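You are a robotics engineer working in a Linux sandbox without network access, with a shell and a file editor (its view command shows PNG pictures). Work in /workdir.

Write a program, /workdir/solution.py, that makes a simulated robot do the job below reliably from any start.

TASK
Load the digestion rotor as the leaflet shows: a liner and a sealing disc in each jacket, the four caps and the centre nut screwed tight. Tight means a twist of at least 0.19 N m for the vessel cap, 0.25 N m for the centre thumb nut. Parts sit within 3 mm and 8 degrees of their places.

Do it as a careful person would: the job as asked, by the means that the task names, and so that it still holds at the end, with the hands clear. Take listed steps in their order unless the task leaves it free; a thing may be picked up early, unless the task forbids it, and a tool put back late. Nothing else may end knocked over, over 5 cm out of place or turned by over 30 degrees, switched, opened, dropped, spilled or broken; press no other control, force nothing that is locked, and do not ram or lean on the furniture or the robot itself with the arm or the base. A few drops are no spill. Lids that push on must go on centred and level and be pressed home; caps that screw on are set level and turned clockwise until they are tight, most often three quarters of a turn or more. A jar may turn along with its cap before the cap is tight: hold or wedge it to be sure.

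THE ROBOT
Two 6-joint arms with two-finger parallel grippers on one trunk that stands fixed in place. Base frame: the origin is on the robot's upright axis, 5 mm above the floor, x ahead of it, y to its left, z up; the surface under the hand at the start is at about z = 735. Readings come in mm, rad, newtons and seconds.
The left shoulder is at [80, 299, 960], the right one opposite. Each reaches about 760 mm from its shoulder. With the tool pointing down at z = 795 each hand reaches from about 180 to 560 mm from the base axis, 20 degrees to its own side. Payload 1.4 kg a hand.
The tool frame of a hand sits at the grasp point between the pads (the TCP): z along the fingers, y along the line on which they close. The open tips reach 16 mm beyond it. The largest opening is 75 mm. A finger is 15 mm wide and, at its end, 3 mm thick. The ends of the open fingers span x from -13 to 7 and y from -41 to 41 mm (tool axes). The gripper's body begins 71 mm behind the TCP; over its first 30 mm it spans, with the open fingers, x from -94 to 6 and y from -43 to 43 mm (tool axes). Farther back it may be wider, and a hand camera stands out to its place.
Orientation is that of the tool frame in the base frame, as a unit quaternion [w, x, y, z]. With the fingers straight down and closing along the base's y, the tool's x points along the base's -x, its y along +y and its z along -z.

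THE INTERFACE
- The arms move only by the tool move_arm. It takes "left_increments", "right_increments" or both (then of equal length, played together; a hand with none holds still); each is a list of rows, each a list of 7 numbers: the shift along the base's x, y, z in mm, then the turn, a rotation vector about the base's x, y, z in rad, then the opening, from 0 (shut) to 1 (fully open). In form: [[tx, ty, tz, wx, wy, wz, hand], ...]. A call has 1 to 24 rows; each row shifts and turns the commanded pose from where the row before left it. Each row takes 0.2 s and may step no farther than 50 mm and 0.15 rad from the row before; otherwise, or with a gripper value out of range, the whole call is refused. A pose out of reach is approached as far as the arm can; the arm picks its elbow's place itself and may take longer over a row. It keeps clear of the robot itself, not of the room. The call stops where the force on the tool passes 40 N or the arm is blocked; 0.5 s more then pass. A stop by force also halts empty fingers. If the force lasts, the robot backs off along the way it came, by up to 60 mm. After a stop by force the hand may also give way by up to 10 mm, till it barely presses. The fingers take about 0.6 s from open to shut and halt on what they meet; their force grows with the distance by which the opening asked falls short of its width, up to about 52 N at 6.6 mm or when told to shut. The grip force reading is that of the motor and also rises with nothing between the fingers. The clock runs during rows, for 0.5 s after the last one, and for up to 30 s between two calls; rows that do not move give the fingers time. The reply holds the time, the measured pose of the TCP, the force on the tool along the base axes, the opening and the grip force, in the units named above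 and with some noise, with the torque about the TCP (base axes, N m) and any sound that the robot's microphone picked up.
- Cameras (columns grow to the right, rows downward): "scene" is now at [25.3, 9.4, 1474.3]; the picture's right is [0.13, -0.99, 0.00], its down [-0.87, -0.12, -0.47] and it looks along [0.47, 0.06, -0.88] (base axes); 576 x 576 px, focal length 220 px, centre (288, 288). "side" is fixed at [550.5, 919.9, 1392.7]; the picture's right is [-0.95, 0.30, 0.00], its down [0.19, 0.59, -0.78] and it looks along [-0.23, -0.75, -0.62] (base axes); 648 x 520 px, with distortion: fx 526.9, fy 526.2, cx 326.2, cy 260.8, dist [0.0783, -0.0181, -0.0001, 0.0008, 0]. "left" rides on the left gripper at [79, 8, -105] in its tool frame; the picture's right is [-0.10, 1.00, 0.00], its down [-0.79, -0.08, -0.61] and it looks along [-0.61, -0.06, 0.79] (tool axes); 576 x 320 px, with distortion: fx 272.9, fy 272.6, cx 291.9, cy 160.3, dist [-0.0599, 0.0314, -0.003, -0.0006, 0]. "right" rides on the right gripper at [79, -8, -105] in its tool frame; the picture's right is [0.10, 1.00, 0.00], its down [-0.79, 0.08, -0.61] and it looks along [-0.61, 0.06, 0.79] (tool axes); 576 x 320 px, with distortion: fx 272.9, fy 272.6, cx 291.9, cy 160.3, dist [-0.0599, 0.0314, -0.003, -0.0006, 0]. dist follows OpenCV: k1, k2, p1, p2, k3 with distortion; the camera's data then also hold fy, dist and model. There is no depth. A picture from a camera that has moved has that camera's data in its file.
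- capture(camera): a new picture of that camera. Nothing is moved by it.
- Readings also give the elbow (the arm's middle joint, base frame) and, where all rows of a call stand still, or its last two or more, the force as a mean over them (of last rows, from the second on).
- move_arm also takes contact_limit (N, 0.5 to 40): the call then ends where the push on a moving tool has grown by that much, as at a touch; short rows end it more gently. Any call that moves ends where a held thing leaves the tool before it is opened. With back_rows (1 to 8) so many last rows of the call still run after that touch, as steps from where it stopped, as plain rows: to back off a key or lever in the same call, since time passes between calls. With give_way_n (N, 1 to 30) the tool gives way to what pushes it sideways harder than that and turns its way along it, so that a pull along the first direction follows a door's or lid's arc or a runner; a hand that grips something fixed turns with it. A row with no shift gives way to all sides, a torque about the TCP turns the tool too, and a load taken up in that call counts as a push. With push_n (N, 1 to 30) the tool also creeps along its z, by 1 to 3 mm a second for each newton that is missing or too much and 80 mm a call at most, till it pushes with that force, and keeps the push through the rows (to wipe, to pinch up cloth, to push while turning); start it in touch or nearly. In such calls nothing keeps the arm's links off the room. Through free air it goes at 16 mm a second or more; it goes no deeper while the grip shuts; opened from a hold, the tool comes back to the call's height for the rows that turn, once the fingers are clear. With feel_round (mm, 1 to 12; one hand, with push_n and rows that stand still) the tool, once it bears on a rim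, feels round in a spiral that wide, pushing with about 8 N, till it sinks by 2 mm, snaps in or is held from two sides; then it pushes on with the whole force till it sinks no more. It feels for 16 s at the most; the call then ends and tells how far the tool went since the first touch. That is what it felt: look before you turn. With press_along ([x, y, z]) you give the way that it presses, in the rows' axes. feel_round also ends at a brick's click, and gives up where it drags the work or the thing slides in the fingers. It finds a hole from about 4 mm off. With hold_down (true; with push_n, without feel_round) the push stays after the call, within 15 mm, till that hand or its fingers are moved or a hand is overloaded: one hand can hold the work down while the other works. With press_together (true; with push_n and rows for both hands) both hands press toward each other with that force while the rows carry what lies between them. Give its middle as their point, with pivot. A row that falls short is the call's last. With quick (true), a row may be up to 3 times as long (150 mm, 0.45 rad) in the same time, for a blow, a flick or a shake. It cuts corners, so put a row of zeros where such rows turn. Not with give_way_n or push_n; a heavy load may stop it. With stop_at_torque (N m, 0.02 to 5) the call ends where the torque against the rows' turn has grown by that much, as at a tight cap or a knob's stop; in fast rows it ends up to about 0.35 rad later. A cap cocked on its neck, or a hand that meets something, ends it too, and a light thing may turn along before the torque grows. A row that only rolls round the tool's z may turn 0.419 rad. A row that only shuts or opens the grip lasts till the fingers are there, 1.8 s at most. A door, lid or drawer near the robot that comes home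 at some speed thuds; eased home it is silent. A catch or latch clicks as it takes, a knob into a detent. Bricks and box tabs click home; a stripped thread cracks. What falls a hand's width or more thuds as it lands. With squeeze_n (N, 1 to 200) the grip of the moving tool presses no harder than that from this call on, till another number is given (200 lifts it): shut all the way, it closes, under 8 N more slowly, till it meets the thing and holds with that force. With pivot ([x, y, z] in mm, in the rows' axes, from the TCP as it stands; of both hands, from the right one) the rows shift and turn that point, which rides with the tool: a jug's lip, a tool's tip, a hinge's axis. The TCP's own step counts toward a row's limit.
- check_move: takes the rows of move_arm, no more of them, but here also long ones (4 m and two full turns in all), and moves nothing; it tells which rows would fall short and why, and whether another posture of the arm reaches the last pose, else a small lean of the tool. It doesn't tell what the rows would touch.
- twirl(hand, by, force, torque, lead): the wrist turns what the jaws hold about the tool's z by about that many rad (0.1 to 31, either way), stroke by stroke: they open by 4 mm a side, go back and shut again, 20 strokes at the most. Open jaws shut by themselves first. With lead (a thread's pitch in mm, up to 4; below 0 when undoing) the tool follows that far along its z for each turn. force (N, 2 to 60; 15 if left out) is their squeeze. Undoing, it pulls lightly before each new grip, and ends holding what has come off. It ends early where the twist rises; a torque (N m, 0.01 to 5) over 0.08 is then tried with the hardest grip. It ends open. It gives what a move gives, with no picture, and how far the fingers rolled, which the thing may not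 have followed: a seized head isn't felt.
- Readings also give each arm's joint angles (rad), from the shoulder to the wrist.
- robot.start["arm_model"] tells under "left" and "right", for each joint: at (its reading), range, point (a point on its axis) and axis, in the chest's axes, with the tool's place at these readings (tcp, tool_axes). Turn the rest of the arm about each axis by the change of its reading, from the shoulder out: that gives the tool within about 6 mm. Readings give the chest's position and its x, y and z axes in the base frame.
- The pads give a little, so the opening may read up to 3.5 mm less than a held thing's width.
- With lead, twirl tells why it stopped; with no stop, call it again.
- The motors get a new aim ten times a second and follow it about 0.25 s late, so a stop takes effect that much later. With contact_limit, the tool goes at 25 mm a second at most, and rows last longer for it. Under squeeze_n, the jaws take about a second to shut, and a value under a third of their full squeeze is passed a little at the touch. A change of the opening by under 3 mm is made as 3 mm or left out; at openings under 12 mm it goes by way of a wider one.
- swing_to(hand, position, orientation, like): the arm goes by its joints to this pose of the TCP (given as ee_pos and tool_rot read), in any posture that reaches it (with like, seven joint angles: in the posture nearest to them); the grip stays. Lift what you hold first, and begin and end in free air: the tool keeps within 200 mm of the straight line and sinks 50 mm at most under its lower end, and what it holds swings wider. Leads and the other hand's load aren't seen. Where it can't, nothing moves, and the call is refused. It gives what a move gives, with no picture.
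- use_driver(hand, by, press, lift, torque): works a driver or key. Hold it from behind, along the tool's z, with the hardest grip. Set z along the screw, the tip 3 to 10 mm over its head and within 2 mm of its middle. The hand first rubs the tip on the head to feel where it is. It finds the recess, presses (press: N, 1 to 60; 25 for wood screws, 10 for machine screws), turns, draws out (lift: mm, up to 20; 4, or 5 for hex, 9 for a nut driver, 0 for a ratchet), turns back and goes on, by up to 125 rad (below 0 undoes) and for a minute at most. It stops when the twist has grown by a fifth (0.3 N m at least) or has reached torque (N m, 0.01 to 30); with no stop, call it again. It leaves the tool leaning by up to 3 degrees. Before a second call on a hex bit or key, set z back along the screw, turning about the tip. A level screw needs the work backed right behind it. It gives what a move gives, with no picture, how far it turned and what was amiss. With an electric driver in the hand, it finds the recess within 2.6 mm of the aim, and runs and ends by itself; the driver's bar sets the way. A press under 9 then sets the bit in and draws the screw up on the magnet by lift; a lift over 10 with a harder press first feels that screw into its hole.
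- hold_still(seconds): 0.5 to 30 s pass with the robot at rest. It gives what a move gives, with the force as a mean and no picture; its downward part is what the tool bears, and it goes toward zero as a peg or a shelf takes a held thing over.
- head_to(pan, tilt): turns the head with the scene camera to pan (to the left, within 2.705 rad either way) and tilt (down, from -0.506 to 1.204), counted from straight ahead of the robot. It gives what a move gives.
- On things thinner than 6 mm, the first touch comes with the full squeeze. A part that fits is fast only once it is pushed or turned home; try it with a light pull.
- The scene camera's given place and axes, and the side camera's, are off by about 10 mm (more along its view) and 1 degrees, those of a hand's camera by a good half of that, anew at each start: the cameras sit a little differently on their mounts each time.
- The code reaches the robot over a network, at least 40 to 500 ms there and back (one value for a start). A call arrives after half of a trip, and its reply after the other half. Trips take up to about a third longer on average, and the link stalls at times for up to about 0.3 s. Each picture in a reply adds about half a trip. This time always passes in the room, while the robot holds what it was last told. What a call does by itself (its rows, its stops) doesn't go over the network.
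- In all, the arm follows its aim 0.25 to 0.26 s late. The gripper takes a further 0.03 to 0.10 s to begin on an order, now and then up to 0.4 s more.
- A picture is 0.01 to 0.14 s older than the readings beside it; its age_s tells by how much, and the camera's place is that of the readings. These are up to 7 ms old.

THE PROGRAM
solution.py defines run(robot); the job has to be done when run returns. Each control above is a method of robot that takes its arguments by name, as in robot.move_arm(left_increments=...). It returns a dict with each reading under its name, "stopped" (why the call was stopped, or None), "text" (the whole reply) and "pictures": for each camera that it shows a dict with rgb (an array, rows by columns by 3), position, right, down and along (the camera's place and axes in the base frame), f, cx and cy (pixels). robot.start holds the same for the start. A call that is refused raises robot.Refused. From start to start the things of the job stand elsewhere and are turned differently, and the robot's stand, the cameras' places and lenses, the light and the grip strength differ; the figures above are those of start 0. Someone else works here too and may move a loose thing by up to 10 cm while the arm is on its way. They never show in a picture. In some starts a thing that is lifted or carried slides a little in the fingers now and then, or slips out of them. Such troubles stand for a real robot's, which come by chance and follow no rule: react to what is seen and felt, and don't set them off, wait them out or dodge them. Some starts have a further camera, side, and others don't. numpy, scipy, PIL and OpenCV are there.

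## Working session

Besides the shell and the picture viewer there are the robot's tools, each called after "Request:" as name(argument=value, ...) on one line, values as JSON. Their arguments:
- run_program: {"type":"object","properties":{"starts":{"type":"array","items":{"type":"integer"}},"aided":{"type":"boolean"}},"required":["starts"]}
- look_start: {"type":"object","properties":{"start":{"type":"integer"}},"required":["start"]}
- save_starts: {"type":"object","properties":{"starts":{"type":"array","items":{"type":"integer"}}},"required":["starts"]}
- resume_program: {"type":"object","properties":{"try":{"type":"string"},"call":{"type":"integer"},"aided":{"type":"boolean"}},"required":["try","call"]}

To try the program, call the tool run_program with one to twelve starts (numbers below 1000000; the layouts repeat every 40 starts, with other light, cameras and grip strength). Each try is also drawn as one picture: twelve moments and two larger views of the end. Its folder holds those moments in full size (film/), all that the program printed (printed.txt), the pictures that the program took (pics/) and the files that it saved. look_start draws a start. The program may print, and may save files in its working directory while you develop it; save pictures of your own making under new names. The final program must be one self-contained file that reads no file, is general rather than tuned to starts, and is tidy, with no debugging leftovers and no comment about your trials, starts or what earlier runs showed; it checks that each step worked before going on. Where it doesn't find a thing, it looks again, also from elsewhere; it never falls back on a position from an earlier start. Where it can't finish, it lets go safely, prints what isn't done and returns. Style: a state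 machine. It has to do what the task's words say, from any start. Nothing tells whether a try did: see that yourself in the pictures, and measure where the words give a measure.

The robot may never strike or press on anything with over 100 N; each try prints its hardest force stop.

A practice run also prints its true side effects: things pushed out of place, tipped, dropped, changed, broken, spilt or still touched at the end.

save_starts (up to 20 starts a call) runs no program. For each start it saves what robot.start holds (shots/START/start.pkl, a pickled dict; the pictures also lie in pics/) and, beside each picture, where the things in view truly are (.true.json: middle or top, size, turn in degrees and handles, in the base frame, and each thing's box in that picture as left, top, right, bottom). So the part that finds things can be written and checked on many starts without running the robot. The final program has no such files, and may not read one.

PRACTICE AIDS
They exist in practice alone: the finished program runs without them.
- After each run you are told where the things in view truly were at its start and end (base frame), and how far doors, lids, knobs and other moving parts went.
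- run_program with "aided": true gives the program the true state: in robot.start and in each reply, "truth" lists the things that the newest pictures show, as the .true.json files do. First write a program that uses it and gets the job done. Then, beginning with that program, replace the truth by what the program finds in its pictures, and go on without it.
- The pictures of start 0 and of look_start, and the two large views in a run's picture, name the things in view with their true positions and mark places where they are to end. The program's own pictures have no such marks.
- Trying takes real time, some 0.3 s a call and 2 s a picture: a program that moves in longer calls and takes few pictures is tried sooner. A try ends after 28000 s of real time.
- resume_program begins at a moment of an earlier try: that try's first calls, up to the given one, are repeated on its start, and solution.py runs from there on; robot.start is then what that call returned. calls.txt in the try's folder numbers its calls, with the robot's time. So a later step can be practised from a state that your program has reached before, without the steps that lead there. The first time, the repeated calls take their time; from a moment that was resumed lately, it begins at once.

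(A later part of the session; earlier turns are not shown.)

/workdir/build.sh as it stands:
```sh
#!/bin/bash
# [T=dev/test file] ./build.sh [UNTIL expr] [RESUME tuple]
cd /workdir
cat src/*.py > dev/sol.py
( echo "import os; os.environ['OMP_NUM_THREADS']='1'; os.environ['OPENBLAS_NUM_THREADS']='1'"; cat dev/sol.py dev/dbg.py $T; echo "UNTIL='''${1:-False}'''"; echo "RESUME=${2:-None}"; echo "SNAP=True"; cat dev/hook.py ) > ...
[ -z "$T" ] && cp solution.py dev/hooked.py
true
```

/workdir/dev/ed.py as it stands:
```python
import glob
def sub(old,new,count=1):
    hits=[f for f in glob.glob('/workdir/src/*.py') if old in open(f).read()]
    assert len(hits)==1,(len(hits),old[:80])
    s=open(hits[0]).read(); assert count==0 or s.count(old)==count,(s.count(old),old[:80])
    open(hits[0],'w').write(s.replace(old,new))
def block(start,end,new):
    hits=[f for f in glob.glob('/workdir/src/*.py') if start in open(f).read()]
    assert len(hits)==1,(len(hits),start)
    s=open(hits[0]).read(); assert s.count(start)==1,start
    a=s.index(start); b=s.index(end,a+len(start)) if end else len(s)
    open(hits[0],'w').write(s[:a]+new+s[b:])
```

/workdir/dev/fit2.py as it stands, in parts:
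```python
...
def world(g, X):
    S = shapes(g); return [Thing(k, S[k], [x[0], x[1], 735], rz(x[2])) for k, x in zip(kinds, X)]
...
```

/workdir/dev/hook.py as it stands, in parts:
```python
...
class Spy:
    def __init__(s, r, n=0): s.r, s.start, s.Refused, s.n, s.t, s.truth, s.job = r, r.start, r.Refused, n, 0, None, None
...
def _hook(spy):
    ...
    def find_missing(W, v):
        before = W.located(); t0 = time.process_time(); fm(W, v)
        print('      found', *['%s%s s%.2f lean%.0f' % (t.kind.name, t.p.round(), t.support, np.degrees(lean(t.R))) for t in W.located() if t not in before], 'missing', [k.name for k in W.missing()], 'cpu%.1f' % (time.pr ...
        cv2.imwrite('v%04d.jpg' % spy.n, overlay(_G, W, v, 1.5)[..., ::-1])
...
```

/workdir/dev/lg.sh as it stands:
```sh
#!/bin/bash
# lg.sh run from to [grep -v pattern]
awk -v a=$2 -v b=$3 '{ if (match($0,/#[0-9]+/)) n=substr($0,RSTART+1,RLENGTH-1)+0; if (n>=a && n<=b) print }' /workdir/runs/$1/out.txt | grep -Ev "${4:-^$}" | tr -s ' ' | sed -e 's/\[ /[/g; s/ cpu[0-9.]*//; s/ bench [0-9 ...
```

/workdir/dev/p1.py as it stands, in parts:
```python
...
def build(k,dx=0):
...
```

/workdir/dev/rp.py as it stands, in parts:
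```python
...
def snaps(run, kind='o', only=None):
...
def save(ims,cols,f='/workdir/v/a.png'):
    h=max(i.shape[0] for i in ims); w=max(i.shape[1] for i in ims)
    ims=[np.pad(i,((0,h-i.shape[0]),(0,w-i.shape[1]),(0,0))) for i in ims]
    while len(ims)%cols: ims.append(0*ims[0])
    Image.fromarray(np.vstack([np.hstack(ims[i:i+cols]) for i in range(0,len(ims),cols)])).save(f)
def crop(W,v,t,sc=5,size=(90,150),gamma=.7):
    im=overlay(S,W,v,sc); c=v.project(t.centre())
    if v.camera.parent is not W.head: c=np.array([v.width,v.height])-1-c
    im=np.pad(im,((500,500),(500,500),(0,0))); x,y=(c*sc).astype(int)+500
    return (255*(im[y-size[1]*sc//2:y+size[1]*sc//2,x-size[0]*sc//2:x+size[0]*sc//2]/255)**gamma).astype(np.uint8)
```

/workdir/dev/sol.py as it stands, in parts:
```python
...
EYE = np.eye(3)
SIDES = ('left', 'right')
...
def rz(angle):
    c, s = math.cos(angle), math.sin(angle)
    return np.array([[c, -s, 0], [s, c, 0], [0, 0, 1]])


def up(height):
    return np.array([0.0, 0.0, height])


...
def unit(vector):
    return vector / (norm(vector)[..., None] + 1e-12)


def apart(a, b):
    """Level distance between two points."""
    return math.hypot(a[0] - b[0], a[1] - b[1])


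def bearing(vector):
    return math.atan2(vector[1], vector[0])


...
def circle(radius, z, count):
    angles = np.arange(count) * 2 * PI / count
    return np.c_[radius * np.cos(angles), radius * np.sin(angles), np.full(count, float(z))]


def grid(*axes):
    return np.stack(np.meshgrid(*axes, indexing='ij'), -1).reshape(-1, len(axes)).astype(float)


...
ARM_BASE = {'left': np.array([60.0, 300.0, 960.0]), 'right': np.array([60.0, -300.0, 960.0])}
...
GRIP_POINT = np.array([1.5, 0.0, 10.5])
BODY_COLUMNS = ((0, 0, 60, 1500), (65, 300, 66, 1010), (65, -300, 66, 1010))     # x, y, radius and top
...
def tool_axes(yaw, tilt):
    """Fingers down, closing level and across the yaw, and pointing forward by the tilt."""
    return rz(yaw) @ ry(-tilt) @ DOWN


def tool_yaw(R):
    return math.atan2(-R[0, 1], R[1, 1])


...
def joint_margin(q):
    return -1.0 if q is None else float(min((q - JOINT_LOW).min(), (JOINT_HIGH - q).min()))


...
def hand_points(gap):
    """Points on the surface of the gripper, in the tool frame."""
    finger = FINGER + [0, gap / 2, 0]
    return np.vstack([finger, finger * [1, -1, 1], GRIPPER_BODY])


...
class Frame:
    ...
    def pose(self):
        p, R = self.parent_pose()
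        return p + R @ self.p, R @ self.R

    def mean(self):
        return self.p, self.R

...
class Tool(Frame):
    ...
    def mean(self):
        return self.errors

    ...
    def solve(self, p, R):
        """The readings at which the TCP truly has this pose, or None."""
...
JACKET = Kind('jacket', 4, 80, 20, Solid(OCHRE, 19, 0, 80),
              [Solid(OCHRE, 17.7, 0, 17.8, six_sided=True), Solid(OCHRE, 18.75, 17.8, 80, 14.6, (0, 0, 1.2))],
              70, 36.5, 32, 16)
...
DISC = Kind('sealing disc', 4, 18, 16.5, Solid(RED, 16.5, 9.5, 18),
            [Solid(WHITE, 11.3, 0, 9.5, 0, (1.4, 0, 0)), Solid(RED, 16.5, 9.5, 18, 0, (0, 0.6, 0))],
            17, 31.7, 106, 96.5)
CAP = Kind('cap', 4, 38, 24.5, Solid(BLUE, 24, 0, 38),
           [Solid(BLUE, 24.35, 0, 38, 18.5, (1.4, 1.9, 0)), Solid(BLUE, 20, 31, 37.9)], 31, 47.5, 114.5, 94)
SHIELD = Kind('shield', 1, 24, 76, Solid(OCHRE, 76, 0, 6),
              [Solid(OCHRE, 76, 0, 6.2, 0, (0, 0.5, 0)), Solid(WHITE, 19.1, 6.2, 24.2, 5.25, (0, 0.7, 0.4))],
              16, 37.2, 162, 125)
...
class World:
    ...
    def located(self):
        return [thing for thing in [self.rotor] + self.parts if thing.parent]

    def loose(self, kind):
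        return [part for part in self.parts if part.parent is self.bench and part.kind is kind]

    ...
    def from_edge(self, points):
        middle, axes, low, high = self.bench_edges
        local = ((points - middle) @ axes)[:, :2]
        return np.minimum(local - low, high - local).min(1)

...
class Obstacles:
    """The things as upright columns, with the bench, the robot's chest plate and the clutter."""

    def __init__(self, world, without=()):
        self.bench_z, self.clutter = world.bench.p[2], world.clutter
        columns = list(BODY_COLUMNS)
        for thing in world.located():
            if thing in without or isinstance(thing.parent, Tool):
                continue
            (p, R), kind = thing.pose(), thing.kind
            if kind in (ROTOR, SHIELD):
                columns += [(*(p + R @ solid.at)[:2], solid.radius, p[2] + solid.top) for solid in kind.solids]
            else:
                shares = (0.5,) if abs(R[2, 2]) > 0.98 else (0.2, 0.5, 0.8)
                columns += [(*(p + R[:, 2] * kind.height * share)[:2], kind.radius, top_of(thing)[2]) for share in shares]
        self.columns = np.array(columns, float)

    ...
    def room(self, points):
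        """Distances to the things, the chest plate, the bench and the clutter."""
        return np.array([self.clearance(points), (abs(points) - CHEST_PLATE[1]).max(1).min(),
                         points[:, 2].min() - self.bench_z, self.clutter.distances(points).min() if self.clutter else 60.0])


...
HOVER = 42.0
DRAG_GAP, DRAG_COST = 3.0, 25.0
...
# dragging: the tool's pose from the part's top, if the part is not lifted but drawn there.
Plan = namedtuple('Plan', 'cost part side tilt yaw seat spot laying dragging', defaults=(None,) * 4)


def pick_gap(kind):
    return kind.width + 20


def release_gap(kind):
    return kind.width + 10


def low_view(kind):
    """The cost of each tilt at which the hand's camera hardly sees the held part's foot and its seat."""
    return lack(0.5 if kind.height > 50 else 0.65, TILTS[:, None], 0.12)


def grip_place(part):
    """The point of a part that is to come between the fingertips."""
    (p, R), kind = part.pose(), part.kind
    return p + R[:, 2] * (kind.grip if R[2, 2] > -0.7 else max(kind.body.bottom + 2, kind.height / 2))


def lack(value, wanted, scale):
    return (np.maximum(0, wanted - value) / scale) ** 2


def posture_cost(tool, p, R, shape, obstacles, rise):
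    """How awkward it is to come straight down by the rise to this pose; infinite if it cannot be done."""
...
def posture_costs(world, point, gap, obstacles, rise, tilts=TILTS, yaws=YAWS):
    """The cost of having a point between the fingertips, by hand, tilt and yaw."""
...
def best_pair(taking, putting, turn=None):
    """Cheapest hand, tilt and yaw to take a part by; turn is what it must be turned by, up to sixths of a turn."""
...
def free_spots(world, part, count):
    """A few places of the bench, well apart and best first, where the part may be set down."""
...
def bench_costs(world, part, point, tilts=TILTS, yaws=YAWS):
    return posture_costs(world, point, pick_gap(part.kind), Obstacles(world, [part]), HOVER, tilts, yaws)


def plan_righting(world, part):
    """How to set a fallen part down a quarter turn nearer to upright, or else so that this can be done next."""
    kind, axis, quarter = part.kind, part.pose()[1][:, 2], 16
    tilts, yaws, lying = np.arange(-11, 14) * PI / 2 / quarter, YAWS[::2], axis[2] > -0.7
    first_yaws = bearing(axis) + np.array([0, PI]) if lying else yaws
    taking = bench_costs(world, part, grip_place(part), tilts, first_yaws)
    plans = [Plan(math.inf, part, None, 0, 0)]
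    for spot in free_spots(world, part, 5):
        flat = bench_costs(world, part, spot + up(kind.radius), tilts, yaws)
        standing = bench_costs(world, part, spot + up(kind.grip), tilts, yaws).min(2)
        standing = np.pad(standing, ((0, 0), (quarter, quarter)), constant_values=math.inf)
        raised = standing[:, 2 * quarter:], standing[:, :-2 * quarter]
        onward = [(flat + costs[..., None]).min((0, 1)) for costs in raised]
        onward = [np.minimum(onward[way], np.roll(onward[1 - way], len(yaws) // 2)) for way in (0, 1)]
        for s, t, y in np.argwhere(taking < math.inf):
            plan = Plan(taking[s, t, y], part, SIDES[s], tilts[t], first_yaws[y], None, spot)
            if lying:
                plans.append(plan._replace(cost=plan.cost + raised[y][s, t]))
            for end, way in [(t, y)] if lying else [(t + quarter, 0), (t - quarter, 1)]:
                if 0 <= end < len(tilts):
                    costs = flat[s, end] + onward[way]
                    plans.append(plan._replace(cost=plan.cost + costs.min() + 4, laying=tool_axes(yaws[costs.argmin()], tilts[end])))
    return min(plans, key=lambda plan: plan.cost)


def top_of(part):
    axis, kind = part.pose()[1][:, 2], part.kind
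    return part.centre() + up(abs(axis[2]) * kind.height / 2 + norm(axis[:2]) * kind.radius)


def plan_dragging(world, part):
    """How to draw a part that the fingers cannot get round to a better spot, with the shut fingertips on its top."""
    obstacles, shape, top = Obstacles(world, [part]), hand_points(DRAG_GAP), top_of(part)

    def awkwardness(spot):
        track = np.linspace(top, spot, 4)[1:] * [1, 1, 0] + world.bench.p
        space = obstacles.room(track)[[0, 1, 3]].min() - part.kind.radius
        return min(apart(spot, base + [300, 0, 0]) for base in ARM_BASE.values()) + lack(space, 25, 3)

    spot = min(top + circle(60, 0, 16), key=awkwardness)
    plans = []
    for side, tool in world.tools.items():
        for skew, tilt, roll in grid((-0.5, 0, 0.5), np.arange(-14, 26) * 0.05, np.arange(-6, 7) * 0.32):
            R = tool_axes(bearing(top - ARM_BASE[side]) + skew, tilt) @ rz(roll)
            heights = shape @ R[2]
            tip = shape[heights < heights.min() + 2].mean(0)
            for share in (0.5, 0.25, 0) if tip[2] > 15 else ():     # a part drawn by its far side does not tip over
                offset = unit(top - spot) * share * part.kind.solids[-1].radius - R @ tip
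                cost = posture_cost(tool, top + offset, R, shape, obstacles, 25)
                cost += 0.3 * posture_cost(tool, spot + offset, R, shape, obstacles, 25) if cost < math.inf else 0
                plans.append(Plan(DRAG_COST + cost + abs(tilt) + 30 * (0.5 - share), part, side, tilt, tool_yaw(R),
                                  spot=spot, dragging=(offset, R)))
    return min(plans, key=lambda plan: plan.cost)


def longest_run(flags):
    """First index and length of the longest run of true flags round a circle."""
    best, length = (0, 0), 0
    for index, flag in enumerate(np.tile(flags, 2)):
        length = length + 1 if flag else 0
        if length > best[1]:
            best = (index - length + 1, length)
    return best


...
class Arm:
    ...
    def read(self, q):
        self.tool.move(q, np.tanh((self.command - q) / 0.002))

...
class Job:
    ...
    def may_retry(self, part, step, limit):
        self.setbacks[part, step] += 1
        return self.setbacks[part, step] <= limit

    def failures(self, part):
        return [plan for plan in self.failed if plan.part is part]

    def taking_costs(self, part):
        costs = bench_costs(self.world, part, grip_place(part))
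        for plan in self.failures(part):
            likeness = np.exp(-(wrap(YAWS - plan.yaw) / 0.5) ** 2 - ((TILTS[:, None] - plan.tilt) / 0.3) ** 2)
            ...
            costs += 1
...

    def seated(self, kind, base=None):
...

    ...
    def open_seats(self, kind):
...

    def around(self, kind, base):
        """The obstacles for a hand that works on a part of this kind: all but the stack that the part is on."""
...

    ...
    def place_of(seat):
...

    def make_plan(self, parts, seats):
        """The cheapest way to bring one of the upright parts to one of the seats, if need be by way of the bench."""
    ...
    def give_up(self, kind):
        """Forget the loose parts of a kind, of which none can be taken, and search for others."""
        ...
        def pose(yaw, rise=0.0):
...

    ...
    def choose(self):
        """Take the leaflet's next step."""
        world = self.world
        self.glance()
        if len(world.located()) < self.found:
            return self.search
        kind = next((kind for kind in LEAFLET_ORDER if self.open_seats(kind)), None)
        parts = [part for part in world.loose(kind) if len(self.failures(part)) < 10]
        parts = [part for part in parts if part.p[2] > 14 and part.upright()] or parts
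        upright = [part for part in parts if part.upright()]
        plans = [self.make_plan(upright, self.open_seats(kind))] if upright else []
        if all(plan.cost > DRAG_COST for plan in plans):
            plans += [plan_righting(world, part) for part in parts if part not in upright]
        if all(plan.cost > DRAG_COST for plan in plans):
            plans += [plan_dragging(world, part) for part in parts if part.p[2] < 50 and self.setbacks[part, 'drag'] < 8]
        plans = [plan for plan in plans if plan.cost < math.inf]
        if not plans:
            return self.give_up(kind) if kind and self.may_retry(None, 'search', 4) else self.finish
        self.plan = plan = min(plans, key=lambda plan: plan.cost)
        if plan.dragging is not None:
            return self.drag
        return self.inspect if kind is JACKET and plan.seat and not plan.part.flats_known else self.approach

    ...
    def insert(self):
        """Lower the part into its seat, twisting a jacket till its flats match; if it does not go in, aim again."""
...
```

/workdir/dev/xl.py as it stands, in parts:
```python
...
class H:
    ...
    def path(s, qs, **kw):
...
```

```bash
cd /workdir; python dev/sm.py '030*' | cut -c1-900
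```

```text
030_start116  SEARCH14 J J J J L L L L193: SEARCH197 L200: SEARCH203 L206: SEARCH209 L212:g[down] L D246: D D D D C318:gcairS(18.75) C404:gcairS(19.00) C476:gcair(T z2.8 l2.7)S(18.95) SEARCH580 SEARCH584 SEARCH586 SEARCH588 finish <Not done: 1 x cap not in place, 1 x shield not in place, 1 x centre nut not in place>
030_start123  SEARCH14 J J J J L L L L D D D D C297:gcairS(18.81) C374:gcairS(18.76) C447:gcairS(18.77) C539:g[down] C554:gcairS(18.89) S N670:gcairS(37.84) finish
030_start125  SEARCH14 J J J J106:g[down] J L L L L D D D D C353:gcairS(18.95) C427:gcairS(18.75) C526:gcairS(18.78) C598:gcairS(18.88) S N718:gcairS(37.91) finish
030_start126  SEARCH13 J J49:gc <DROP1>[REC57] SEARCH60 J J J130:g[down] J L L L L256:g[down] L272:g <DROP6>[REC281] SEARCH284 L290: <a row fell short>[REC292] L295: <a row fell short>[REC298] L301: <a row fell short>[REC304] L307: <a row fell short>[REC310] L313: <a row fell short>[REC316] drag L337:g[down] L350:g[down] L368:g[down] L D D D D474:gcair(F z13.9 l0.1) C501:g <DROP5>[REC507] SEARCH510 C514:gcairS(18.95) C589:gcairS(18.85) C653:gcairS(18.95) C744:gcairS(18.84) S N846:gcairS(38.03)(T z-2.0 l2.2) finish
030_start130  SEARCH14 J SEARCH51 J J SEARCH109 J L L L L D237: D D D D C336:gcairS(18.79) C414:gcairS(18.99) C493:gcairS(18.72) C565:gcairS(18.76) S N684:gcairS(38.03) finish
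030_start132  SEARCH14 J J J J L L L L D D D D255: SEARCH260 D C281:gcairS(18.75) C352:gcairS(18.77) C436:gcairS(19.00)(T z-2.0 l2.0) C534:gcairS(18.78) S N656:gcairS(37.84) finish
030_start84  SEARCH14 J J J J98:g[down] J L L L L211:g[down] L D D D D C333: C336:gcairS(18.81) C401:gcairS(18.79)(T z-1.9 l0.5) C512:gcairS(18.76) C589:gcairS(18.87) S695:gcaiaiaiaiair N754:gca(HF)[down] N772:gcaiairS(39.09) finish
030_start88  SEARCH14 J SEARCH41 J J74:g[down] J J SEARCH158 L L L L D D D SEARCH337 SEARCH340 SEARCH342 SEARCH344 finish <Not done: 1 x sealing disc not in place, 4 x cap not in place, 1 x shield not in place, 1 >
030_start89  SEARCH14 J J J SEARCH159 J L L L248:g <DROP5>[REC255] SEARCH258 L SEARCH286 L292:g L298:g L304:g L310:g L316:g L328:g L334:g L340:g L346:g L352:g SEARCH358 SEARCH387 drag L409: SEARCH412 L423:g L429:g L435:g L441:g L447:g L453:g L459:g L465:g L471:g SEARCH477 L488:g L494:g L500:g L506:g[down] L D D D D605:gcair(F z17.5 l0.0) C625:gcairS(18.75) C694:gcairS(18.92) C766:gcairS(18.79) C865:gcairS(18.80) S N977: SEARCH980 N1024: SEARCH1029 <Traceback (most recent call last):>
030_start97  SEARCH14 J J J J149:gcai[down] J L L L SEARCH282 L289:g[down] L D D D D392:gca(HT)ir(T z2.2 l2.0) C412:gcairS(18.93)(T z-2.0 l1.2) C477:gcairS(18.78) C547:gcairS(18.78) C620:gcairS(18.95) S N714:gcairS(37.88) finish
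```

```bash
cd /workdir; W=210 dev/lg.sh 030_start88 335 346 "move"; echo; W=210 dev/lg.sh 030_start116 579 590 "move"; grep -n "found" runs/030_start116/out.txt | head -3 | cut -c1-900
```

```text
== #335 t594 w615 check sealing disc 10 [592.1 -97.6 836.9] right cost 0.5 tilt 0.60 yaw 0.92 
 #336 look right rotor [552.4 -56.4] -1.616 r86 j94 j88 j74 j88 d100 d74
 truth [581.0, -95.0, 848.0] [-9.5 2.1 4. ] yaw 169.0 1.5 tilt 0
 SEATED disc True 0.2 0.0 -0.1 lean 0.5 sup 1.00
== #336 t594 w617 choose
 #337 look scene rotor [552.5 -56.9] -1.616 r88 j98 j91 j91 j94 c100 d99 n97
 truth [581.0, -95.0, 848.0] [-9.5 2.6 3.8] yaw 169.0 1.4 tilt 0
== #337 t594 w625 search sealing disc 10 [590.5 -97.6 835.2] right cost 0.5 tilt 0.60 yaw 0.92 
 #339 look scene rotor [552.5 -57.1] -1.616 r90 s95 j99 j91 j85 j97 c100 c99 c100 c100 n100
 truth [581.0, -95.0, 848.0] [-9.6 2.8 3.8] yaw 169.0 1.4 tilt 0
 found sealing disc[727. -22. -0.] s1.00 lean0 missing []
== #339 t605 w632 choose
 #340 look scene rotor [552.6 -57.2] -1.616 r90 s95 j98 j91 j84 j98 c100 c99 c100 c99 d99 n100
 truth [581.0, -95.0, 848.0] [-9.7 2.8 3.8] yaw 169.0 1.4 tilt 0
== #340 t605 w639 search sealing disc 10 [590.7 -97.8 835.2] right cost 0.5 tilt 0.60 yaw 0.92 
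 #341 look scene rotor [552.7 -57.2] -1.616 r91 s96 j98 j91 j86 j98 c99 c100 c100 c100 n100
 truth [581.0, -95.0, 848.0] [-9.7 2.9 3.8] yaw 169.0 1.4 tilt 0
 found sealing disc[727. -23. -0.] s1.00 lean0 missing []
== #341 t605 w643 choose
 #342 look scene rotor [552.7 -57.2] -1.616 r90 s96 j99 j90 j83 j97 c100 c99 c100 c100 d99 n100
 truth [581.0, -95.0, 848.0] [-9.7 2.9 3.8] yaw 169.0 1.4 tilt 0
== #342 t605 w647 search sealing disc 10 [590.7 -97.9 835.2] right cost 0.5 tilt 0.60 yaw 0.92 
 #343 look scene rotor [552.7 -57.2] -1.616 r91 s96 j99 j92 j85 j97 c100 c99 c100 c100 n100
 truth [581.0, -95.0, 848.0] [-9.7 2.9 3.8] yaw 169.0 1.4 tilt 0
 found sealing disc[727. -22. -0.] s1.00 lean0 missing []
== #343 t605 w650 choose
 #344 look scene rotor [552.8 -57.2] -1.616 r90 s95 j99 j90 j84 j97 c100 c99 c100 c100 d99 n98
 truth [581.0, -95.0, 848.0] [-9.8 2.9 3.8] yaw 169.0 1.4 tilt 0
== #344 t605 w655 search sealing disc 10 [590.8 -97.9 835.2] right cost 0.5 tilt 0.60 yaw 0.92 
 #345 look scene rotor [552.8 -57.2] -1.616 r91 s96 j99 j91 j85 j97 c100 c99 c100 c100 n100
 truth [581.0, -95.0, 848.0] [-9.8 2.9 3.8] yaw 169.0 1.4 tilt 0
 found sealing disc[727. -22. -0.] s1.00 lean0 missing []
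== #345 t605 w658 choose
 #346 look scene rotor [552.8 -57.2] -1.616 r89 s95 j98 j90 j83 j97 c100 c100 c100 c99 d99 n100
 truth [581.0, -95.0, 848.0] [-9.8 2.9 3.8] yaw 169.0 1.4 tilt 0
== #346 t605 w663 finish sealing disc 10 [590.8 -97.9 835.2] right cost 0.5 tilt 0.60 yaw 0.92 
== #346 t605 w663 report sealing disc 10 [590.8 -97.9 835.2] right cost 0.5 tilt 0.60 yaw 0.92 
Not done: 1 x sealing disc not in place, 4 x cap not in place, 1 x shield not in place, 1 x centre nut not in place
bias
[array([-0.7, -2.4, 4.2, 0. , -0. , -0. ]), array([2.8, 0.9, 2.8, 0. , 0. , 0. ])]
errors
[[7.3 1.6 8.1 -52.1 -25.8 28. ]
 [0. 0.8 -1. 1.2 2.2 0. ]
 [-1.3 -0.4 -0.1 -0. -0.9 -0.5]
 [0.1 0.1 0.1 -0.3 -0.1 0. ]]
[[5.2 1.8 11.2 -21.6 -38.8 1.4]
 [0. 0.8 -0.1 0.6 4.5 0. ]
 [-2.5 -0.9 -0.1 -0.3 -0.8 -0.5]
 [-0.7 0.1 0.1 -0.6 -0. -0.2]]

 #579 look right rotor [501.3 219.2] 1.732 r90 j98 j98 c91
 SEATED cap True -0.4 0.7 -0.6 lean 2.5 sup 0.90
== #579 t1004 w1378 choose
 #580 look scene rotor [501.1 218.4] 1.735 r90 j88 j91 c100
== #580 t1004 w1383 search cap 7 [468.6 173.7 828.7] right cost 1.6 tilt 0.70 yaw 0.92 
 #583 look scene rotor [500.9 218.5] 1.738 r88 s97 j80 j86 j91 j97 n100
 found cap[770. -51. -0.] s1.00 lean0 missing []
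== #583 t1016 w1391 choose
 #584 look scene rotor [500.9 218.6] 1.740 r89 s96 j81 j86 j91 j97 c100 n100
== #584 t1016 w1396 search cap 7 [468.6 173.7 828.7] right cost 1.6 tilt 0.70 yaw 0.92 
 #585 look scene rotor [500.8 218.6] 1.742 r89 s97 j81 j87 j92 j97 n100
 found cap[770. -51. -0.] s1.00 lean0 missing []
== #585 t1016 w1400 choose
 #586 look scene rotor [500.8 218.6] 1.743 r87 s97 j79 j85 j92 j97 c100 n100
== #586 t1016 w1405 search cap 7 [468.6 173.6 828.7] right cost 1.6 tilt 0.70 yaw 0.92 
 #587 look scene rotor [500.8 218.6] 1.743 r88 s96 j82 j86 j91 j97 n100
 found cap[771. -51. -0.] s1.00 lean0 missing []
== #587 t1016 w1408 choose
 #588 look scene rotor [500.8 218.6] 1.744 r88 s97 j81 j85 j92 j97 c100 n100
== #588 t1016 w1413 search cap 7 [468.7 173.6 828.7] right cost 1.6 tilt 0.70 yaw 0.92 
 #589 look scene rotor [500.8 218.6] 1.744 r89 s97 j82 j84 j91 j97 n100
 found cap[770. -51. -0.] s1.00 lean0 missing []
== #589 t1016 w1416 choose
 #590 look scene rotor [500.8 218.6] 1.745 r89 s97 j83 j86 j91 j97 c100 n100
== #590 t1016 w1421 finish cap 7 [468.7 173.6 828.7] right cost 1.6 tilt 0.70 yaw 0.92 
== #590 t1016 w1421 report cap 7 [468.7 173.6 828.7] right cost 1.6 tilt 0.70 yaw 0.92 
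Not done: 1 x cap not in place, 1 x shield not in place, 1 x centre nut not in place
bias
[array([0., 0., 2., 0., 0., 0.]), array([-1.1, 0.7, 2.3, -0. , -0. , -0. ])]
errors
[[-6.6 3.4 0.3 -19.9 -17.2 37.2]
 [0. 0.6 -0.2 0.7 1.2 0. ]
 [-1.4 -0.6 -0.1 -0.3 -0.3 -0.3]
 [0.3 0.3 0.3 -0.1 0.7 0.8]]
[[-1.2 5.3 0. 68.3 -43.6 23.8]
 [0. 0.6 0.3 -1.5 7.6 0. ]
 [-2.6 -1.6 -0.2 0.2 -1.3 -0.5]
 [-0. -0.2 -0.1 0.2 -0.1 0.1]]
5:      found shield[549.  12.   0.] s0.97 lean0 jacket[323. 312.  -0.] s0.96 lean0 jacket[363. 536.  -0.] s0.89 lean0 jacket[271. 646.  -0.] s0.93 lean0 jacket[327. 417.  -0.] s0.95 lean0 cap[319. 123.  -0.] s1.00 lean0 cap[376.  25.   0.] s1.00 lean0 cap[ 519. -205.    0.] s1.00 lean0 cap[776. -38.   0.] s1.00 lean0 sealing disc[258. 298.   0.] s1.00 lean0 sealing disc[343. 207.   0.] s1.00 lean0 sealing disc[297. 521.   0.] s1.00 lean0 sealing disc[421. 373.   0.] s1.00 lean0 liner[580. 742.   0.] s1.00 lean0 liner[231. 476.  -0.] s0.89 lean0 liner[609. 478.  -0.] s0.96 lean0 liner[619. 402.  -0.] s0.91 lean0 centre nut[366. -91.  -0.] s1.00 lean0 missing [] cpu1.1
20:      found missing [] cpu0.0
379:      found missing ['liner'] cpu0.1
```

```bash
cd /workdir/dev; cat > q1.py <<'E'
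from rp import *
for run,n0,kind in (('030_start88',339,DISC),('030_start116',583,CAP)):
    for n,j,e in snaps(run,'s',[n0]): pass
    W=j.world; part=W.loose(kind)[0]
    take=j.taking_costs(part); print(run,part.p,'take',take.min((1,2)),[np.unravel_index(t.argmin(),t.shape) for t in take])
    seats=j.open_seats(kind)
    put=[posture_costs(W,j.place_of(s)+up(kind.grip),release_gap(kind),j.around(kind,s.base),kind.entry-kind.seat+22) for s in seats]
    print('put',[p.min((1,2)) for p in put], 'spots',free_spots(W,part,5))
    print('plan',j.make_plan([part],seats).cost,'drag',plan_dragging(W,part).cost)
    obs=Obstacles(W,[part]); shape=hand_points(pick_gap(kind)); pt=grip_place(part)
    for side in SIDES:
        tool=W.tools[side]
        for tilt in np.arange(6,15)*.1:
            rows=[]
            for yaw in bearing(pt-ARM_BASE[side])+np.arange(-6,7)*.13:
                R=tool_axes(yaw,tilt); p=pt-R@GRIP_POINT; q=tool.solve(p,R)
                if q is None: continue
                P=shape@R.T+p
                rows.append((min(joint_margin(q),joint_margin(tool.solve(p+up(HOVER),R))),yaw,*obs.room(P),P[shape[:,2]<-30,2].min()-obs.bench_z,*q))
            if rows: print(side,'%.1f'%tilt,*['%.2f'%x for x in max(rows)])
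E
python q1.py
```

```text
030_start88 [727.2 -22.4  -0. ] take [inf inf] [(np.int64(0), np.int64(0)), (np.int64(0), np.int64(0))]
put [array([0., 2.])] spots [array([355. ,   0. , 738.7]), array([355. ,  90. , 738.7]), array([445. ,  90. , 738.7]), array([355. , 180. , 738.7]), array([445. , 180. , 738.7])]
plan inf drag inf
left 1.2 0.09 -0.45 -8.03 349.29 -37.56 40.00 -37.56 -0.46 1.58 0.49 -0.09 0.03 -0.02
left 1.3 0.28 -0.45 -9.06 342.51 -51.24 40.00 -51.24 -0.46 1.54 0.68 -0.34 0.03 -0.02
left 1.4 0.35 -0.45 -8.08 337.53 -64.24 40.00 -64.24 -0.46 1.55 0.75 -0.53 0.03 -0.02
right 1.0 0.09 0.39 -24.71 368.89 -8.71 58.00 -8.71 0.39 1.50 0.49 0.16 0.04 -0.00
right 1.1 0.38 0.39 -39.34 358.46 -23.34 58.00 -23.34 0.39 1.40 0.78 -0.13 0.04 -0.00
right 1.2 0.52 0.39 -50.86 349.72 -37.56 58.00 -37.56 0.39 1.37 0.92 -0.35 0.04 -0.00
right 1.3 0.61 0.39 -61.54 342.77 -51.24 58.00 -51.24 0.39 1.38 1.01 -0.55 0.04 -0.00
right 1.4 0.65 0.39 -66.68 337.66 -64.24 58.00 -64.24 0.39 1.41 1.06 -0.72 0.04 -0.00
030_start116 [770.4 -51.   -0. ] take [inf inf] [(np.int64(0), np.int64(0)), (np.int64(0), np.int64(0))]
put [array([ 0., inf])] spots [array([370.,  15., 742.]), array([355., 105., 742.]), array([ 460., -165.,  742.]), array([325., 195., 742.]), array([ 430., -255.,  742.])]
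plan inf drag inf
right 1.2 0.17 0.34 29.21 394.07 -23.56 146.00 -23.56 0.34 1.51 0.57 -0.20 0.05 -0.03
right 1.3 0.35 0.34 30.56 386.96 -37.25 146.00 -37.25 0.34 1.48 0.75 -0.44 0.05 -0.03
right 1.4 0.43 0.34 32.70 381.74 -50.24 146.00 -50.24 0.34 1.49 0.83 -0.63 0.04 -0.03
```

```bash
cd /workdir/dev; cat p1.py p2.py; ls ../shots | wc -l; ls ../shots | sort -n | tr '\n' ' '
```

```text
import os; os.environ['OMP_NUM_THREADS']='1'; os.environ['OPENBLAS_NUM_THREADS']='1'
from sol import *
from dbg import NAMES
import pickle,sys,types,time
LAY=pickle.load(open('lay.pkl','rb')); K={k.name:k for k in LEAFLET_ORDER}
def build(k,dx=0):
    L=LAY[k]; d=pickle.load(open(f'../shots/{k}/start.pkl','rb'))
    j=Job(types.SimpleNamespace(start=d)); W=j.world; W.bench.p=up(L['z']); sh=np.array([dx,0,0])
    W.rotor.put(W.bench,L['rotor']+sh,rz(L['yaw']),np.zeros(6))
    for t in L['T']:
        if t['name'] in NAMES and NAMES[t['name']] in K:
            p=W.spare(K[NAMES[t['name']]]); p.put(W.bench,np.array(t['centre'])*[1,1,0]+sh,rz(math.radians(t['yaw'] or 0)),np.zeros(6)); p.flats_known=p.kind is JACKET
    for n,p,s in L['found']:
        if K[n] in W.missing() and s>.75 and all(apart(p,o.p)>30 for o in W.located()): W.spare(K[n]).put(W.bench,p+sh,EYE,np.zeros(6))
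    W.clutter=Clutter.__new__(Clutter); W.clutter.bench=W.bench; W.clutter.field=np.full(Clutter.SHAPE,60.)
    return j
if __name__=='__main__':
  for k in eval(sys.argv[2]):
    j=build(k,float(sys.argv[1])); W=j.world; out=[]; t0=time.time()
    for kind in LEAFLET_ORDER:
        for _ in range(9):
            parts=W.loose(kind)
            if not parts: break
            pl=j.make_plan(parts,j.open_seats(kind)); c=kind.name.split()[-1][0]
            if pl.cost>7 or not pl.seat: out.append('%s%s%.0f(%d,%d t%.1f)'%(c,'' if pl.seat else '>',pl.cost,*pl.part.p[:2],pl.tilt))
            j.arm=j.arms[pl.side]
            if pl.seat or pl.cost==math.inf: s=pl.seat or j.open_seats(kind)[0]; pl.part.put(s.base,s.foot-up(7.5*(kind is CAP)),EYE,np.zeros(6))
            else: pl.part.put(W.bench,pl.spot*[1,1,0],EYE,np.zeros(6))
    print(k,'%d,%d'%tuple(W.rotor.p[:2]),*out,flush=True)
from p1 import *
for k,xy in ((8,(718,-20)),(17,(181,271)),(36,(769,-43)),(21,(183,-153))):
  for dx in (-8,0,8):
    j=build(k,dx); W=j.world; part=min(W.parts,key=lambda p:apart(p.p,xy)); t0=time.time()
    pl=plan_dragging(W,part); R=pl.dragging
    print(k,dx,part.kind.name,'%.1f'%pl.cost,pl.side,'t%.1f'%pl.tilt,(pl.spot-top_of(part)).round(),np.round(W.tools[pl.side].solve(top_of(part)-R@FINGERTIP,R),2) if pl.cost<1e9 else '','take %.1f'%j.taking_costs(part).min(),'%.1fs'%(time.time()-t0))
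45
0 1 2 3 4 5 6 7 8 9 10 11 12 13 14 15 16 17 18 19 20 21 22 23 24 25 26 27 28 29 30 31 32 33 34 35 36 37 38 39 40 51 57 76 1036 
```

```bash
cd /workdir; cat > /tmp/e4.py <<'E'
import sys; sys.path.insert(0,'/workdir/dev')
from ed import *
block("def plan_dragging(world, part):","def longest_run(",'''def plan_dragging(world, part):
    """How to draw a part that the fingers cannot get round to a better spot, with the shut fingertips on its top."""
    obstacles, shape, top = Obstacles(world, [part]), hand_points(DRAG_GAP), top_of(part)
    fingers, plans = shape[shape[:, 2] > -30], [Plan(math.inf, part, None, 0, 0)]

    def awkwardness(spot, side):
        track = np.linspace(top, spot, 4)[1:] * [1, 1, 0] + world.bench.p
        space = min(*obstacles.room(track)[[0, 1, 3]], world.from_edge(track)[-1]) - part.kind.radius
        return apart(spot, ARM_BASE[side] + [300, 0, 0]) + lack(space, 25, 3)

    for side, tool in world.tools.items():
        spots = sorted(((awkwardness(spot, side), spot) for spot in top + circle(60, 0, 16)), key=lambda pair: pair[0])[:3]
        for skew, tilt, roll in grid((-0.5, -0.2, 0, 0.2, 0.5), np.arange(-14, 28) * 0.05, np.arange(-12, 13) * 0.16):
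            R = tool_axes(bearing(top - ARM_BASE[side]) + skew, tilt) @ rz(roll)
            heights = fingers @ R[2]
            tip = fingers[heights < heights.min() + 2].mean(0)
            if tip[2] < 10 or posture_cost(tool, top - R @ tip, R, shape, obstacles, 25) >= min(plans)[0]:
                continue
            for effort, spot in spots:
                for share in (0.5, 0.25, 0):    # a part drawn by its far side does not tip over
                    offset = unit(top - spot) * share * part.kind.solids[-1].radius - R @ tip
                    first, last = (posture_cost(tool, point + offset, R, shape, obstacles, 25) for point in (top, spot))
                    cost = first + 0.3 * last + abs(tilt) + 30 * (0.5 - share) + 0.1 * (effort - spots[0][0])
                    plans.append(Plan(cost, part, side, tilt, tool_yaw(R), spot=spot, dragging=(offset, R)))
    best = min(plans, key=lambda plan: plan.cost)
    return best._replace(cost=best.cost + DRAG_COST)


''')
sub(">= min(plans)[0]:",">= best.cost:")
sub("    fingers, plans = shape[shape[:, 2] > -30], [Plan(math.inf, part, None, 0, 0)]","    fingers, best = shape[shape[:, 2] > -30], Plan(math.inf, part, None, 0, 0)")
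sub("""                    plans.append(Plan(cost, part, side, tilt, tool_yaw(R), spot=spot, dragging=(offset, R)))
    best = min(plans, key=lambda plan: plan.cost)
""","""                    if cost < best.cost:
                        best = Plan(cost, part, side, tilt, tool_yaw(R), spot=spot, dragging=(offset, R))
""")
E
python /tmp/e4.py; ./build.sh "spy.n>2200"; cd dev; cat > q2.py <<'E'
from rp import *
import time
for run,n0,kind in (('030_start88',339,DISC),('030_start116',583,CAP)):
    for n,j,e in snaps(run,'s',[n0]): pass
    W=j.world; part=W.loose(kind)[0]; p0=part.p.copy()
    for dx in (-20,-10,0,10,20):
        part.p=p0+[dx,0,0]; out=[]
        for k in range(4):
            t0=time.time(); c=j.make_plan([part],j.open_seats(kind)).cost
            if c<DRAG_COST: out.append('plan %.0f'%c); break
            pl=plan_dragging(W,part)
            if pl.cost==math.inf: out.append('INF'); break
            q=W.tools[pl.side].solve(top_of(part)+pl.dragging[0],pl.dragging[1])
            out.append('%s c%.0f t%.2f roll%.1f elb%.2f %s %.0fs'%(pl.side,pl.cost,pl.tilt,q[5],q[2],(pl.spot-top_of(part))[:2].round(),time.time()-t0)); part.p=pl.spot*[1,1,0]
        print(run,dx,*out,sep=' | ')
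E
python q2.py
```

```text
030_start88 | -20 | INF
030_start88 | -10 | INF
030_start88 | 0 | INF
030_start88 | 10 | INF
030_start88 | 20 | INF
030_start116 | -20 | right c27 t1.15 roll1.3 elb0.88 [-55. -23.] 4s | plan 5
030_start116 | -10 | right c27 t1.15 roll1.5 elb0.77 [-55. -23.] 3s | plan 5
030_start116 | 0 | right c28 t1.15 roll1.5 elb0.63 [-42. -42.] 3s | plan 6
030_start116 | 10 | right c37 t1.15 roll1.5 elb0.52 [-42. -42.] 3s | plan 15
030_start116 | 20 | INF
```

```bash
cd /workdir/dev; cat > q3.py <<'E'
from rp import *
for n,j,e in snaps('030_start88','s',[339]): pass
W=j.world; part=W.loose(DISC)[0]; obs=Obstacles(W,[part]); shape=hand_points(DRAG_GAP); top=top_of(part); fingers=shape[shape[:,2]>-30]
print(obs.columns[3:].round()[:14], top)
for side,tool in W.tools.items():
    rows=[]
    for skew, tilt, roll in grid((-0.5, -0.2, 0, 0.2, 0.5), np.arange(10, 28) * 0.05, np.arange(-12, 13) * 0.16):
        R = tool_axes(bearing(top - ARM_BASE[side]) + skew, tilt) @ rz(roll); h=fingers@R[2]; tip=fingers[h<h.min()+2].mean(0); p=top-R@tip; q=tool.solve(p,R)
        m=min(joint_margin(q),joint_margin(tool.solve(p+up(25),R)))
        if m>0: P=shape@R.T+p; r=obs.room(P); rows.append((min(r[0],r[2]),skew,tilt,roll,m,tip[2],*r))
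    for r in sorted(rows)[::-1][:5]: print(side,*['%.2f'%x for x in r])
E
python q3.py; grep "== " ../runs/026_start8/out.txt | head; sed -n 1,3p ../runs/026_start8/out.txt | cut -c1-100
```

```text
[[ 553.  -57.   88.  755.]
 [ 553.  -57.   10.  863.]
 [ 553.  -57.    4.  900.]
 [ 590.  -98.   23.  770.]
 [ 593.  -20.   23.  770.]
 [ 515.  -16.   23.  770.]
 [ 512.  -94.   23.  770.]
 [ 752. -244.   76.  745.]
 [ 752. -244.   19.  763.]
 [ 594.  -20.   20.  835.]
 [ 515.  -16.   20.  835.]
 [ 512.  -95.   20.  835.]
 [ 591.  -98.   20.  835.]
 [ 404. -337.   24.  777.]] [727.2 -22.4 756.7]
left -4.52 -0.50 1.10 1.60 0.04 10.04 -4.52 371.73 3.29 11.00
left -5.63 -0.50 1.15 1.60 0.01 6.90 -3.16 375.51 -5.63 8.00
left -6.71 -0.50 1.05 1.60 0.05 12.88 -6.71 367.69 12.43 17.00
left -10.54 -0.20 1.10 0.96 0.07 13.27 -10.54 330.12 8.15 41.00
left -11.14 -0.20 1.15 0.80 0.18 14.18 -11.14 330.94 -8.15 32.00
right -1.20 0.20 0.95 -0.80 0.20 16.00 -1.20 345.18 17.12 62.00
right -1.55 0.20 1.00 -0.48 0.22 16.00 -1.55 350.95 1.64 62.00
right -1.78 0.20 0.95 -0.64 0.10 16.00 -1.78 351.59 13.61 62.00
right -3.76 0.20 1.00 -0.80 0.31 14.18 -3.76 342.37 12.58 62.00
right -3.85 0.20 1.05 -0.64 0.37 14.18 -3.85 346.70 -1.27 62.00
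== #0 t0 w0 survey
== #14 t36 w33 search
== #14 t36 w33 choose
== #15 t36 w35 drag sealing disc 12 [721.4 -32.5 736.2] right cost 34.2 tilt 0.90 yaw -1.23 [679.  -74.9 754.2]
== #35 t66 w66 choose
== #36 t66 w68 drag sealing disc 12 [687.5 -64.8 737.1] right cost 27.2 tilt 0.60 yaw -1.63 [ 664.5 -120.2  755.1]
== #45 t78 w80 choose
== #46 t78 w83 drag cap 8 [ 559.9 -350.9  736.2] right cost 25.3 tilt 0.25 yaw -0.10 [ 504.5 -328.   774.2]
== #59 t98 w103 choose
== #60 t98 w104 finish cap 8 [ 548.3 -344.5  736.4] right cost 25.3 tilt 0.25 yaw -0.10 [ 504.5 -328.   774.2]
== #0 t0 w0 survey
     #1 move l n10 t3 p [ 227.6  514.  1060.2] e [-2.   0.2  1.5] [  3   5 -12  14   4  -9] F [ 1 -1
     #2 move r n15 t6 p [ 229.7 -515.  1060.5] e [ 0.  -1.2  1.8] [  3   2  -9   3 -10   0] F [ 2 -2
```

```bash
cd /workdir; cat > /tmp/e5.py <<'E'
import sys; sys.path.insert(0,'/workdir/dev')
from ed import *
sub("""            for spot in free_spots(world, part, 5):
                relay = bench_costs(world, part, spot + up(kind.grip))
                cost, side, tilt, yaw = best_pair(take, relay)
                onward = min(best_pair(relay, put)[0] for put in putting)
                plans.append(Plan(cost + onward + 4, part, side, tilt, yaw, None, spot))
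        return min(plans, key=lambda plan: plan.cost)
""","""            plans.append(plan_relay(world, part, take, putting))
        return cheapest(plans)

    def plan_ahead(self):
        \"\"\"How to bring out, while there is still room, a part that the loaded rotor would shut in.\"\"\"
        world, (middle, _) = self.world, self.world.rotor.pose()
        loaded = Obstacles(world, world.parts, [(*middle[:2], SHIELD.radius, middle[2] + SHIELD.seat)])
        for part in world.parts:
            if part.parent is world.bench and part.upright() and apart(part.p, middle) < 300 and \\
                    posture_costs(world, grip_place(part), pick_gap(part.kind), loaded, HOVER).min() > 15:
                plan = plan_relay(world, part, self.taking_costs(part), [low_view(part.kind)[None]])
                plan = plan if plan.cost < DRAG_COST else cheapest([plan, plan_dragging(world, part)])
                if plan.cost < math.inf and self.may_retry(part, 'ahead', 6):
                    return plan
        return NO_PLAN

    def plan_step(self, kind):
        \"\"\"How to seat the next part of a kind, or else how to stand one up or draw one out.\"\"\"
        parts = [part for part in self.world.loose(kind) if len(self.failures(part)) < 10]
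        parts = [part for part in parts if part.p[2] > 14 and part.upright()] or parts
        upright = [part for part in parts if part.upright()]
        plans = [self.make_plan(upright, self.open_seats(kind))] if upright else []
        if cheapest(plans).cost > DRAG_COST:
            plans += [plan_righting(self.world, part) for part in parts if part not in upright]
        if cheapest(plans).cost > DRAG_COST:
            plans += [plan_dragging(self.world, part) for part in parts if part.p[2] < 50 and self.setbacks[part, 'drag'] < 8]
        return cheapest(plans)
""")
sub("""    def __init__(self, world, without=()):
        self.bench_z, self.clutter = world.bench.p[2], world.clutter
        columns = list(BODY_COLUMNS)
""","""    def __init__(self, world, without=(), more=()):
        self.bench_z, self.clutter = world.bench.p[2], world.clutter
        columns = [*BODY_COLUMNS, *more]
""")
sub("""defaults=(None,) * 4)

""","""defaults=(None,) * 8)
NO_PLAN = Plan(math.inf)


def cheapest(plans):
    return min(plans, key=lambda plan: plan.cost, default=NO_PLAN)

""")
sub("""def plan_righting(world, part):""",'''def plan_relay(world, part, taking, putting):
    """How to set a part down where it can be taken again for one of its seats."""
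    plans = []
    for spot in free_spots(world, part, 5):
        relay = bench_costs(world, part, spot + up(part.kind.grip))
        cost, side, tilt, yaw = best_pair(taking, relay)
        onward = min(best_pair(relay, put)[0] for put in putting)
        plans.append(Plan(cost + onward + 4, part, side, tilt, yaw, spot=spot))
    return cheapest(plans)


def plan_righting(world, part):''')
sub("    plans = [Plan(math.inf, part, None, 0, 0)]\n","    plans = []\n")
sub("""tilts[end])))
    return min(plans, key=lambda plan: plan.cost)""","""tilts[end])))
    return cheapest(plans)""")
sub("shape[shape[:, 2] > -30], Plan(math.inf, part, None, 0, 0)","shape[shape[:, 2] > -30], NO_PLAN")
block("        parts = [part for part in world.loose(kind) if len(self.failures(part)) < 10]\n","        if plan.dragging is not None:",'''        plan = self.plan_ahead() if kind is JACKET and not self.seated(JACKET) else NO_PLAN
        plan = plan if plan.cost < math.inf else self.plan_step(kind)
        if plan.cost == math.inf:
            return self.give_up(kind) if kind and self.may_retry(None, 'search', 4) else self.finish
        self.plan = plan
''')
E
python /tmp/e5.py; sed -i "s/        cv2.imwrite('v%04d.jpg' % spy.n, overlay(_G, W, v, 1.5)\[..., ::-1\])\n    World.confirm/X/" dev/hook.py; python - <<'E'
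s=open('/workdir/dev/hook.py').read()
s=s.replace("""        before = W.located(); t0 = time.process_time(); fm(W, v)
""","""        if v is None: return
        before = W.located(); t0 = time.process_time(); fm(W, v)
""")
open('/workdir/dev/hook.py','w').write(s)
E
./build.sh "spy.n>2200"; cd dev; cat > p3.py <<'E'
from p1 import *
for k in eval(sys.argv[2]):
    j=build(k,float(sys.argv[1])); W=j.world; W.bench_edges=W.rotor.p,EYE,np.array([-270,-600]),np.array([420,600]); out=[]; t0=time.time()
    for _ in range(8):
        pl=j.plan_ahead()
        if pl.cost==math.inf: break
        out.append('%s(%d,%d)%s%.0f'%(pl.part.kind.name.split()[-1],*pl.part.p[:2],'>' if pl.dragging is None else '~',pl.cost)); pl.part.p=pl.spot*[1,1,0]
    if out: print(k,'%d,%d'%tuple(W.rotor.p[:2]),*out,'%.0fs'%(time.time()-t0),flush=True)
E
python p3.py 5 "range(0,20)" > /tmp/a & python p3.py 5 "range(20,40)" > /tmp/b; wait; cat /tmp/a /tmp/b
```

```text
8 550,-53 disc(723,-20)~33 disc(680,-62)>13 13s
11 578,-25 disc(758,197)~31 9s
34 505,-65 disc(675,-6)>13 8s
```

```bash
cd /workdir; W=200 dev/lg.sh 030_start89 284 300
```

```text
 #284 move l n4 t459 p [376.1 -18.9 884.3] e [-0.2 -0.3 -1.1] [-1 -2 9 -11 0 1] F [0 0 -3] Tz 0.04 gap 42.9
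== #284 t459 w479 check liner 16 [377.5 -22.8 776.8] left cost 1.1 tilt 0.60 yaw 0.13 
 #285 look left rotor [417.4 12.3] -1.654 r80 s96 j92 j97 j54 j74 l99
 truth [375.0, -20.0, 810.0] [-1.7 3.4 1.9] yaw -56.0 -26.7 tilt 0
 SEATED liner True 0.1 0.1 -0.2 lean 0.6 sup 0.99
== #285 t459 w481 choose
 #286 look scene rotor [417.5 12.3] -1.654 s57 c100 c100 c100 d98 d98 d100 !l[584. 434.] GONE l
 truth [375.0, -20.0, 810.0] [-0.4 4. 1.2] yaw -56.0 -26.6 tilt 0
== #286 t459 w483 search liner 16 [375.4 -24. 772.8] left cost 1.1 tilt 0.60 yaw 0.13 
 #287 move l n24 t466 p [270.8 498.7 1053.2] e [41.3 -15. -5.5] [-162 44 -15 -42 54 91] F [5 2 4] Tz 0.1 gap 42.9
 #288 move l n4 t468 p [231.3 513.9 1059.5] e [1.7 0.1 0.8] [-10 -4 2 -8 12 14] F [3 2 1] Tz 0.11 gap 42.9
 #289 look scene rotor [417.2 12.2] -1.655 r89 s99 j86 j92 j91 j85 c100 c100 c99 c99 d100 d100 d100
 truth [375.0, -20.0, 810.0] [-0. 4.1 1.2] yaw -56.0 -26.6 tilt 0
 found liner[584. 434. 16.] s0.83 lean90 missing []
 #290 move l n13 t473 p [495.7 400.5 874.7] e [0.3 -1.2 0.5] [-1 -3 2 -2 -6 -4] F [0 1 1] Tz -0.05 gap 74.9
 #291 look left rotor [417.2 12.1] -1.655 l88
 truth [375.0, -20.0, 810.0] [-0. 4.1 1.2] yaw -56.0 -26.6 tilt 0
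== #291 t473 w494 choose
 #292 look scene rotor [417.1 12.1] -1.655 r90 s98 j85 j91 j92 j87 c100 c100 c99 c99 d100 d98 d100 l85
 truth [375.0, -20.0, 810.0] [0.1 4.1 1.2] yaw -56.0 -26.6 tilt 0
== #292 t473 w500 approach liner 13 [584.6 434.3 754.9] left cost 12.1 tilt 0.79 yaw 0.28 [310. 255. 738.8]
 #293 move l n6 t480 p [510.5 414.5 800.8] e [0.8 -1.1 0.5] [-1 0 -5 8 -6 -2] F [3 1 1] Tz 0.0 gap 52.8
 #294 look left rotor [417.1 12.1] -1.655 l68
 truth [540.0, 427.0, 756.0] [-10.5 1.8 1. ] yaw 101.0 25.2 tilt 87
== #294 t480 w504 grasp liner 13 [585.2 435. 754.8] left cost 12.1 tilt 0.79 yaw 0.28 [310. 255. 738.8]
 #295 move l n6 t482 p [520.6 419.5 770.7] e [10.5 2.1 12.4] [1 -16 1 -39 -5 0] F [-5 -2 7] Tz -0.07 gap 52.8
 #296 look left rotor [417.1 12.1] -1.655 l50
 truth [540.0, 427.0, 756.0] [-9.7 2.4 0.9] yaw 101.0 25.3 tilt 87
 #297 move l n6 t484 p [520.4 418.7 811.4] e [-0.4 -0.4 -1.8] [-1 4 -1 1 0 -1] F [0 0 -3] Tz 0.03 gap 52.8
== #297 t484 w508 choose
 #298 look scene rotor [417. 12.] -1.656 r89 s98 j85 j90 j91 j85 c100 c100 c99 c99 d100 d99 d100
 truth [540.0, 427.0, 756.0] [-9.7 2.4 0.9] yaw 101.0 25.3 tilt 87
== #298 t484 w517 approach liner 13 [584.4 434.3 754.9] left cost 12.1 tilt 0.79 yaw 0.27 [310. 255. 738.9]
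 #299 move l n2 t491 p [510.1 416.1 801.8] e [0.4 0.2 1. ] [1 -2 2 -5 -2 -1] F [-1 0 2] Tz -0.03 gap 52.8
 #300 look left rotor [417. 12.] -1.656 l72
 truth [540.0, 427.0, 756.0] [-9.8 2.2 0.8] yaw 101.0 25.1 tilt 87
== #300 t491 w521 grasp liner 13 [584.5 434.7 755. ] left cost 12.1 tilt 0.79 yaw 0.27 [310. 255. 738.9]
```

```bash
cd /workdir; python - <<'E'
from PIL import Image
r='runs/030_start89/'
a=Image.open(r+'v0292.jpg').crop((180,280,520,520)).resize((864,610))
im=Image.new('RGB',(1728,960)); im.paste(a,(0,0)); im.paste(Image.open(r+'v0294.jpg'),(864,0)); im.paste(Image.open(r+'v0296.jpg'),(864,480)); im.paste(Image.open(r+'v0291.jpg').resize((630,350)),(0,610)); im.save('v/a.png')
E
```

```text
(no output)
```

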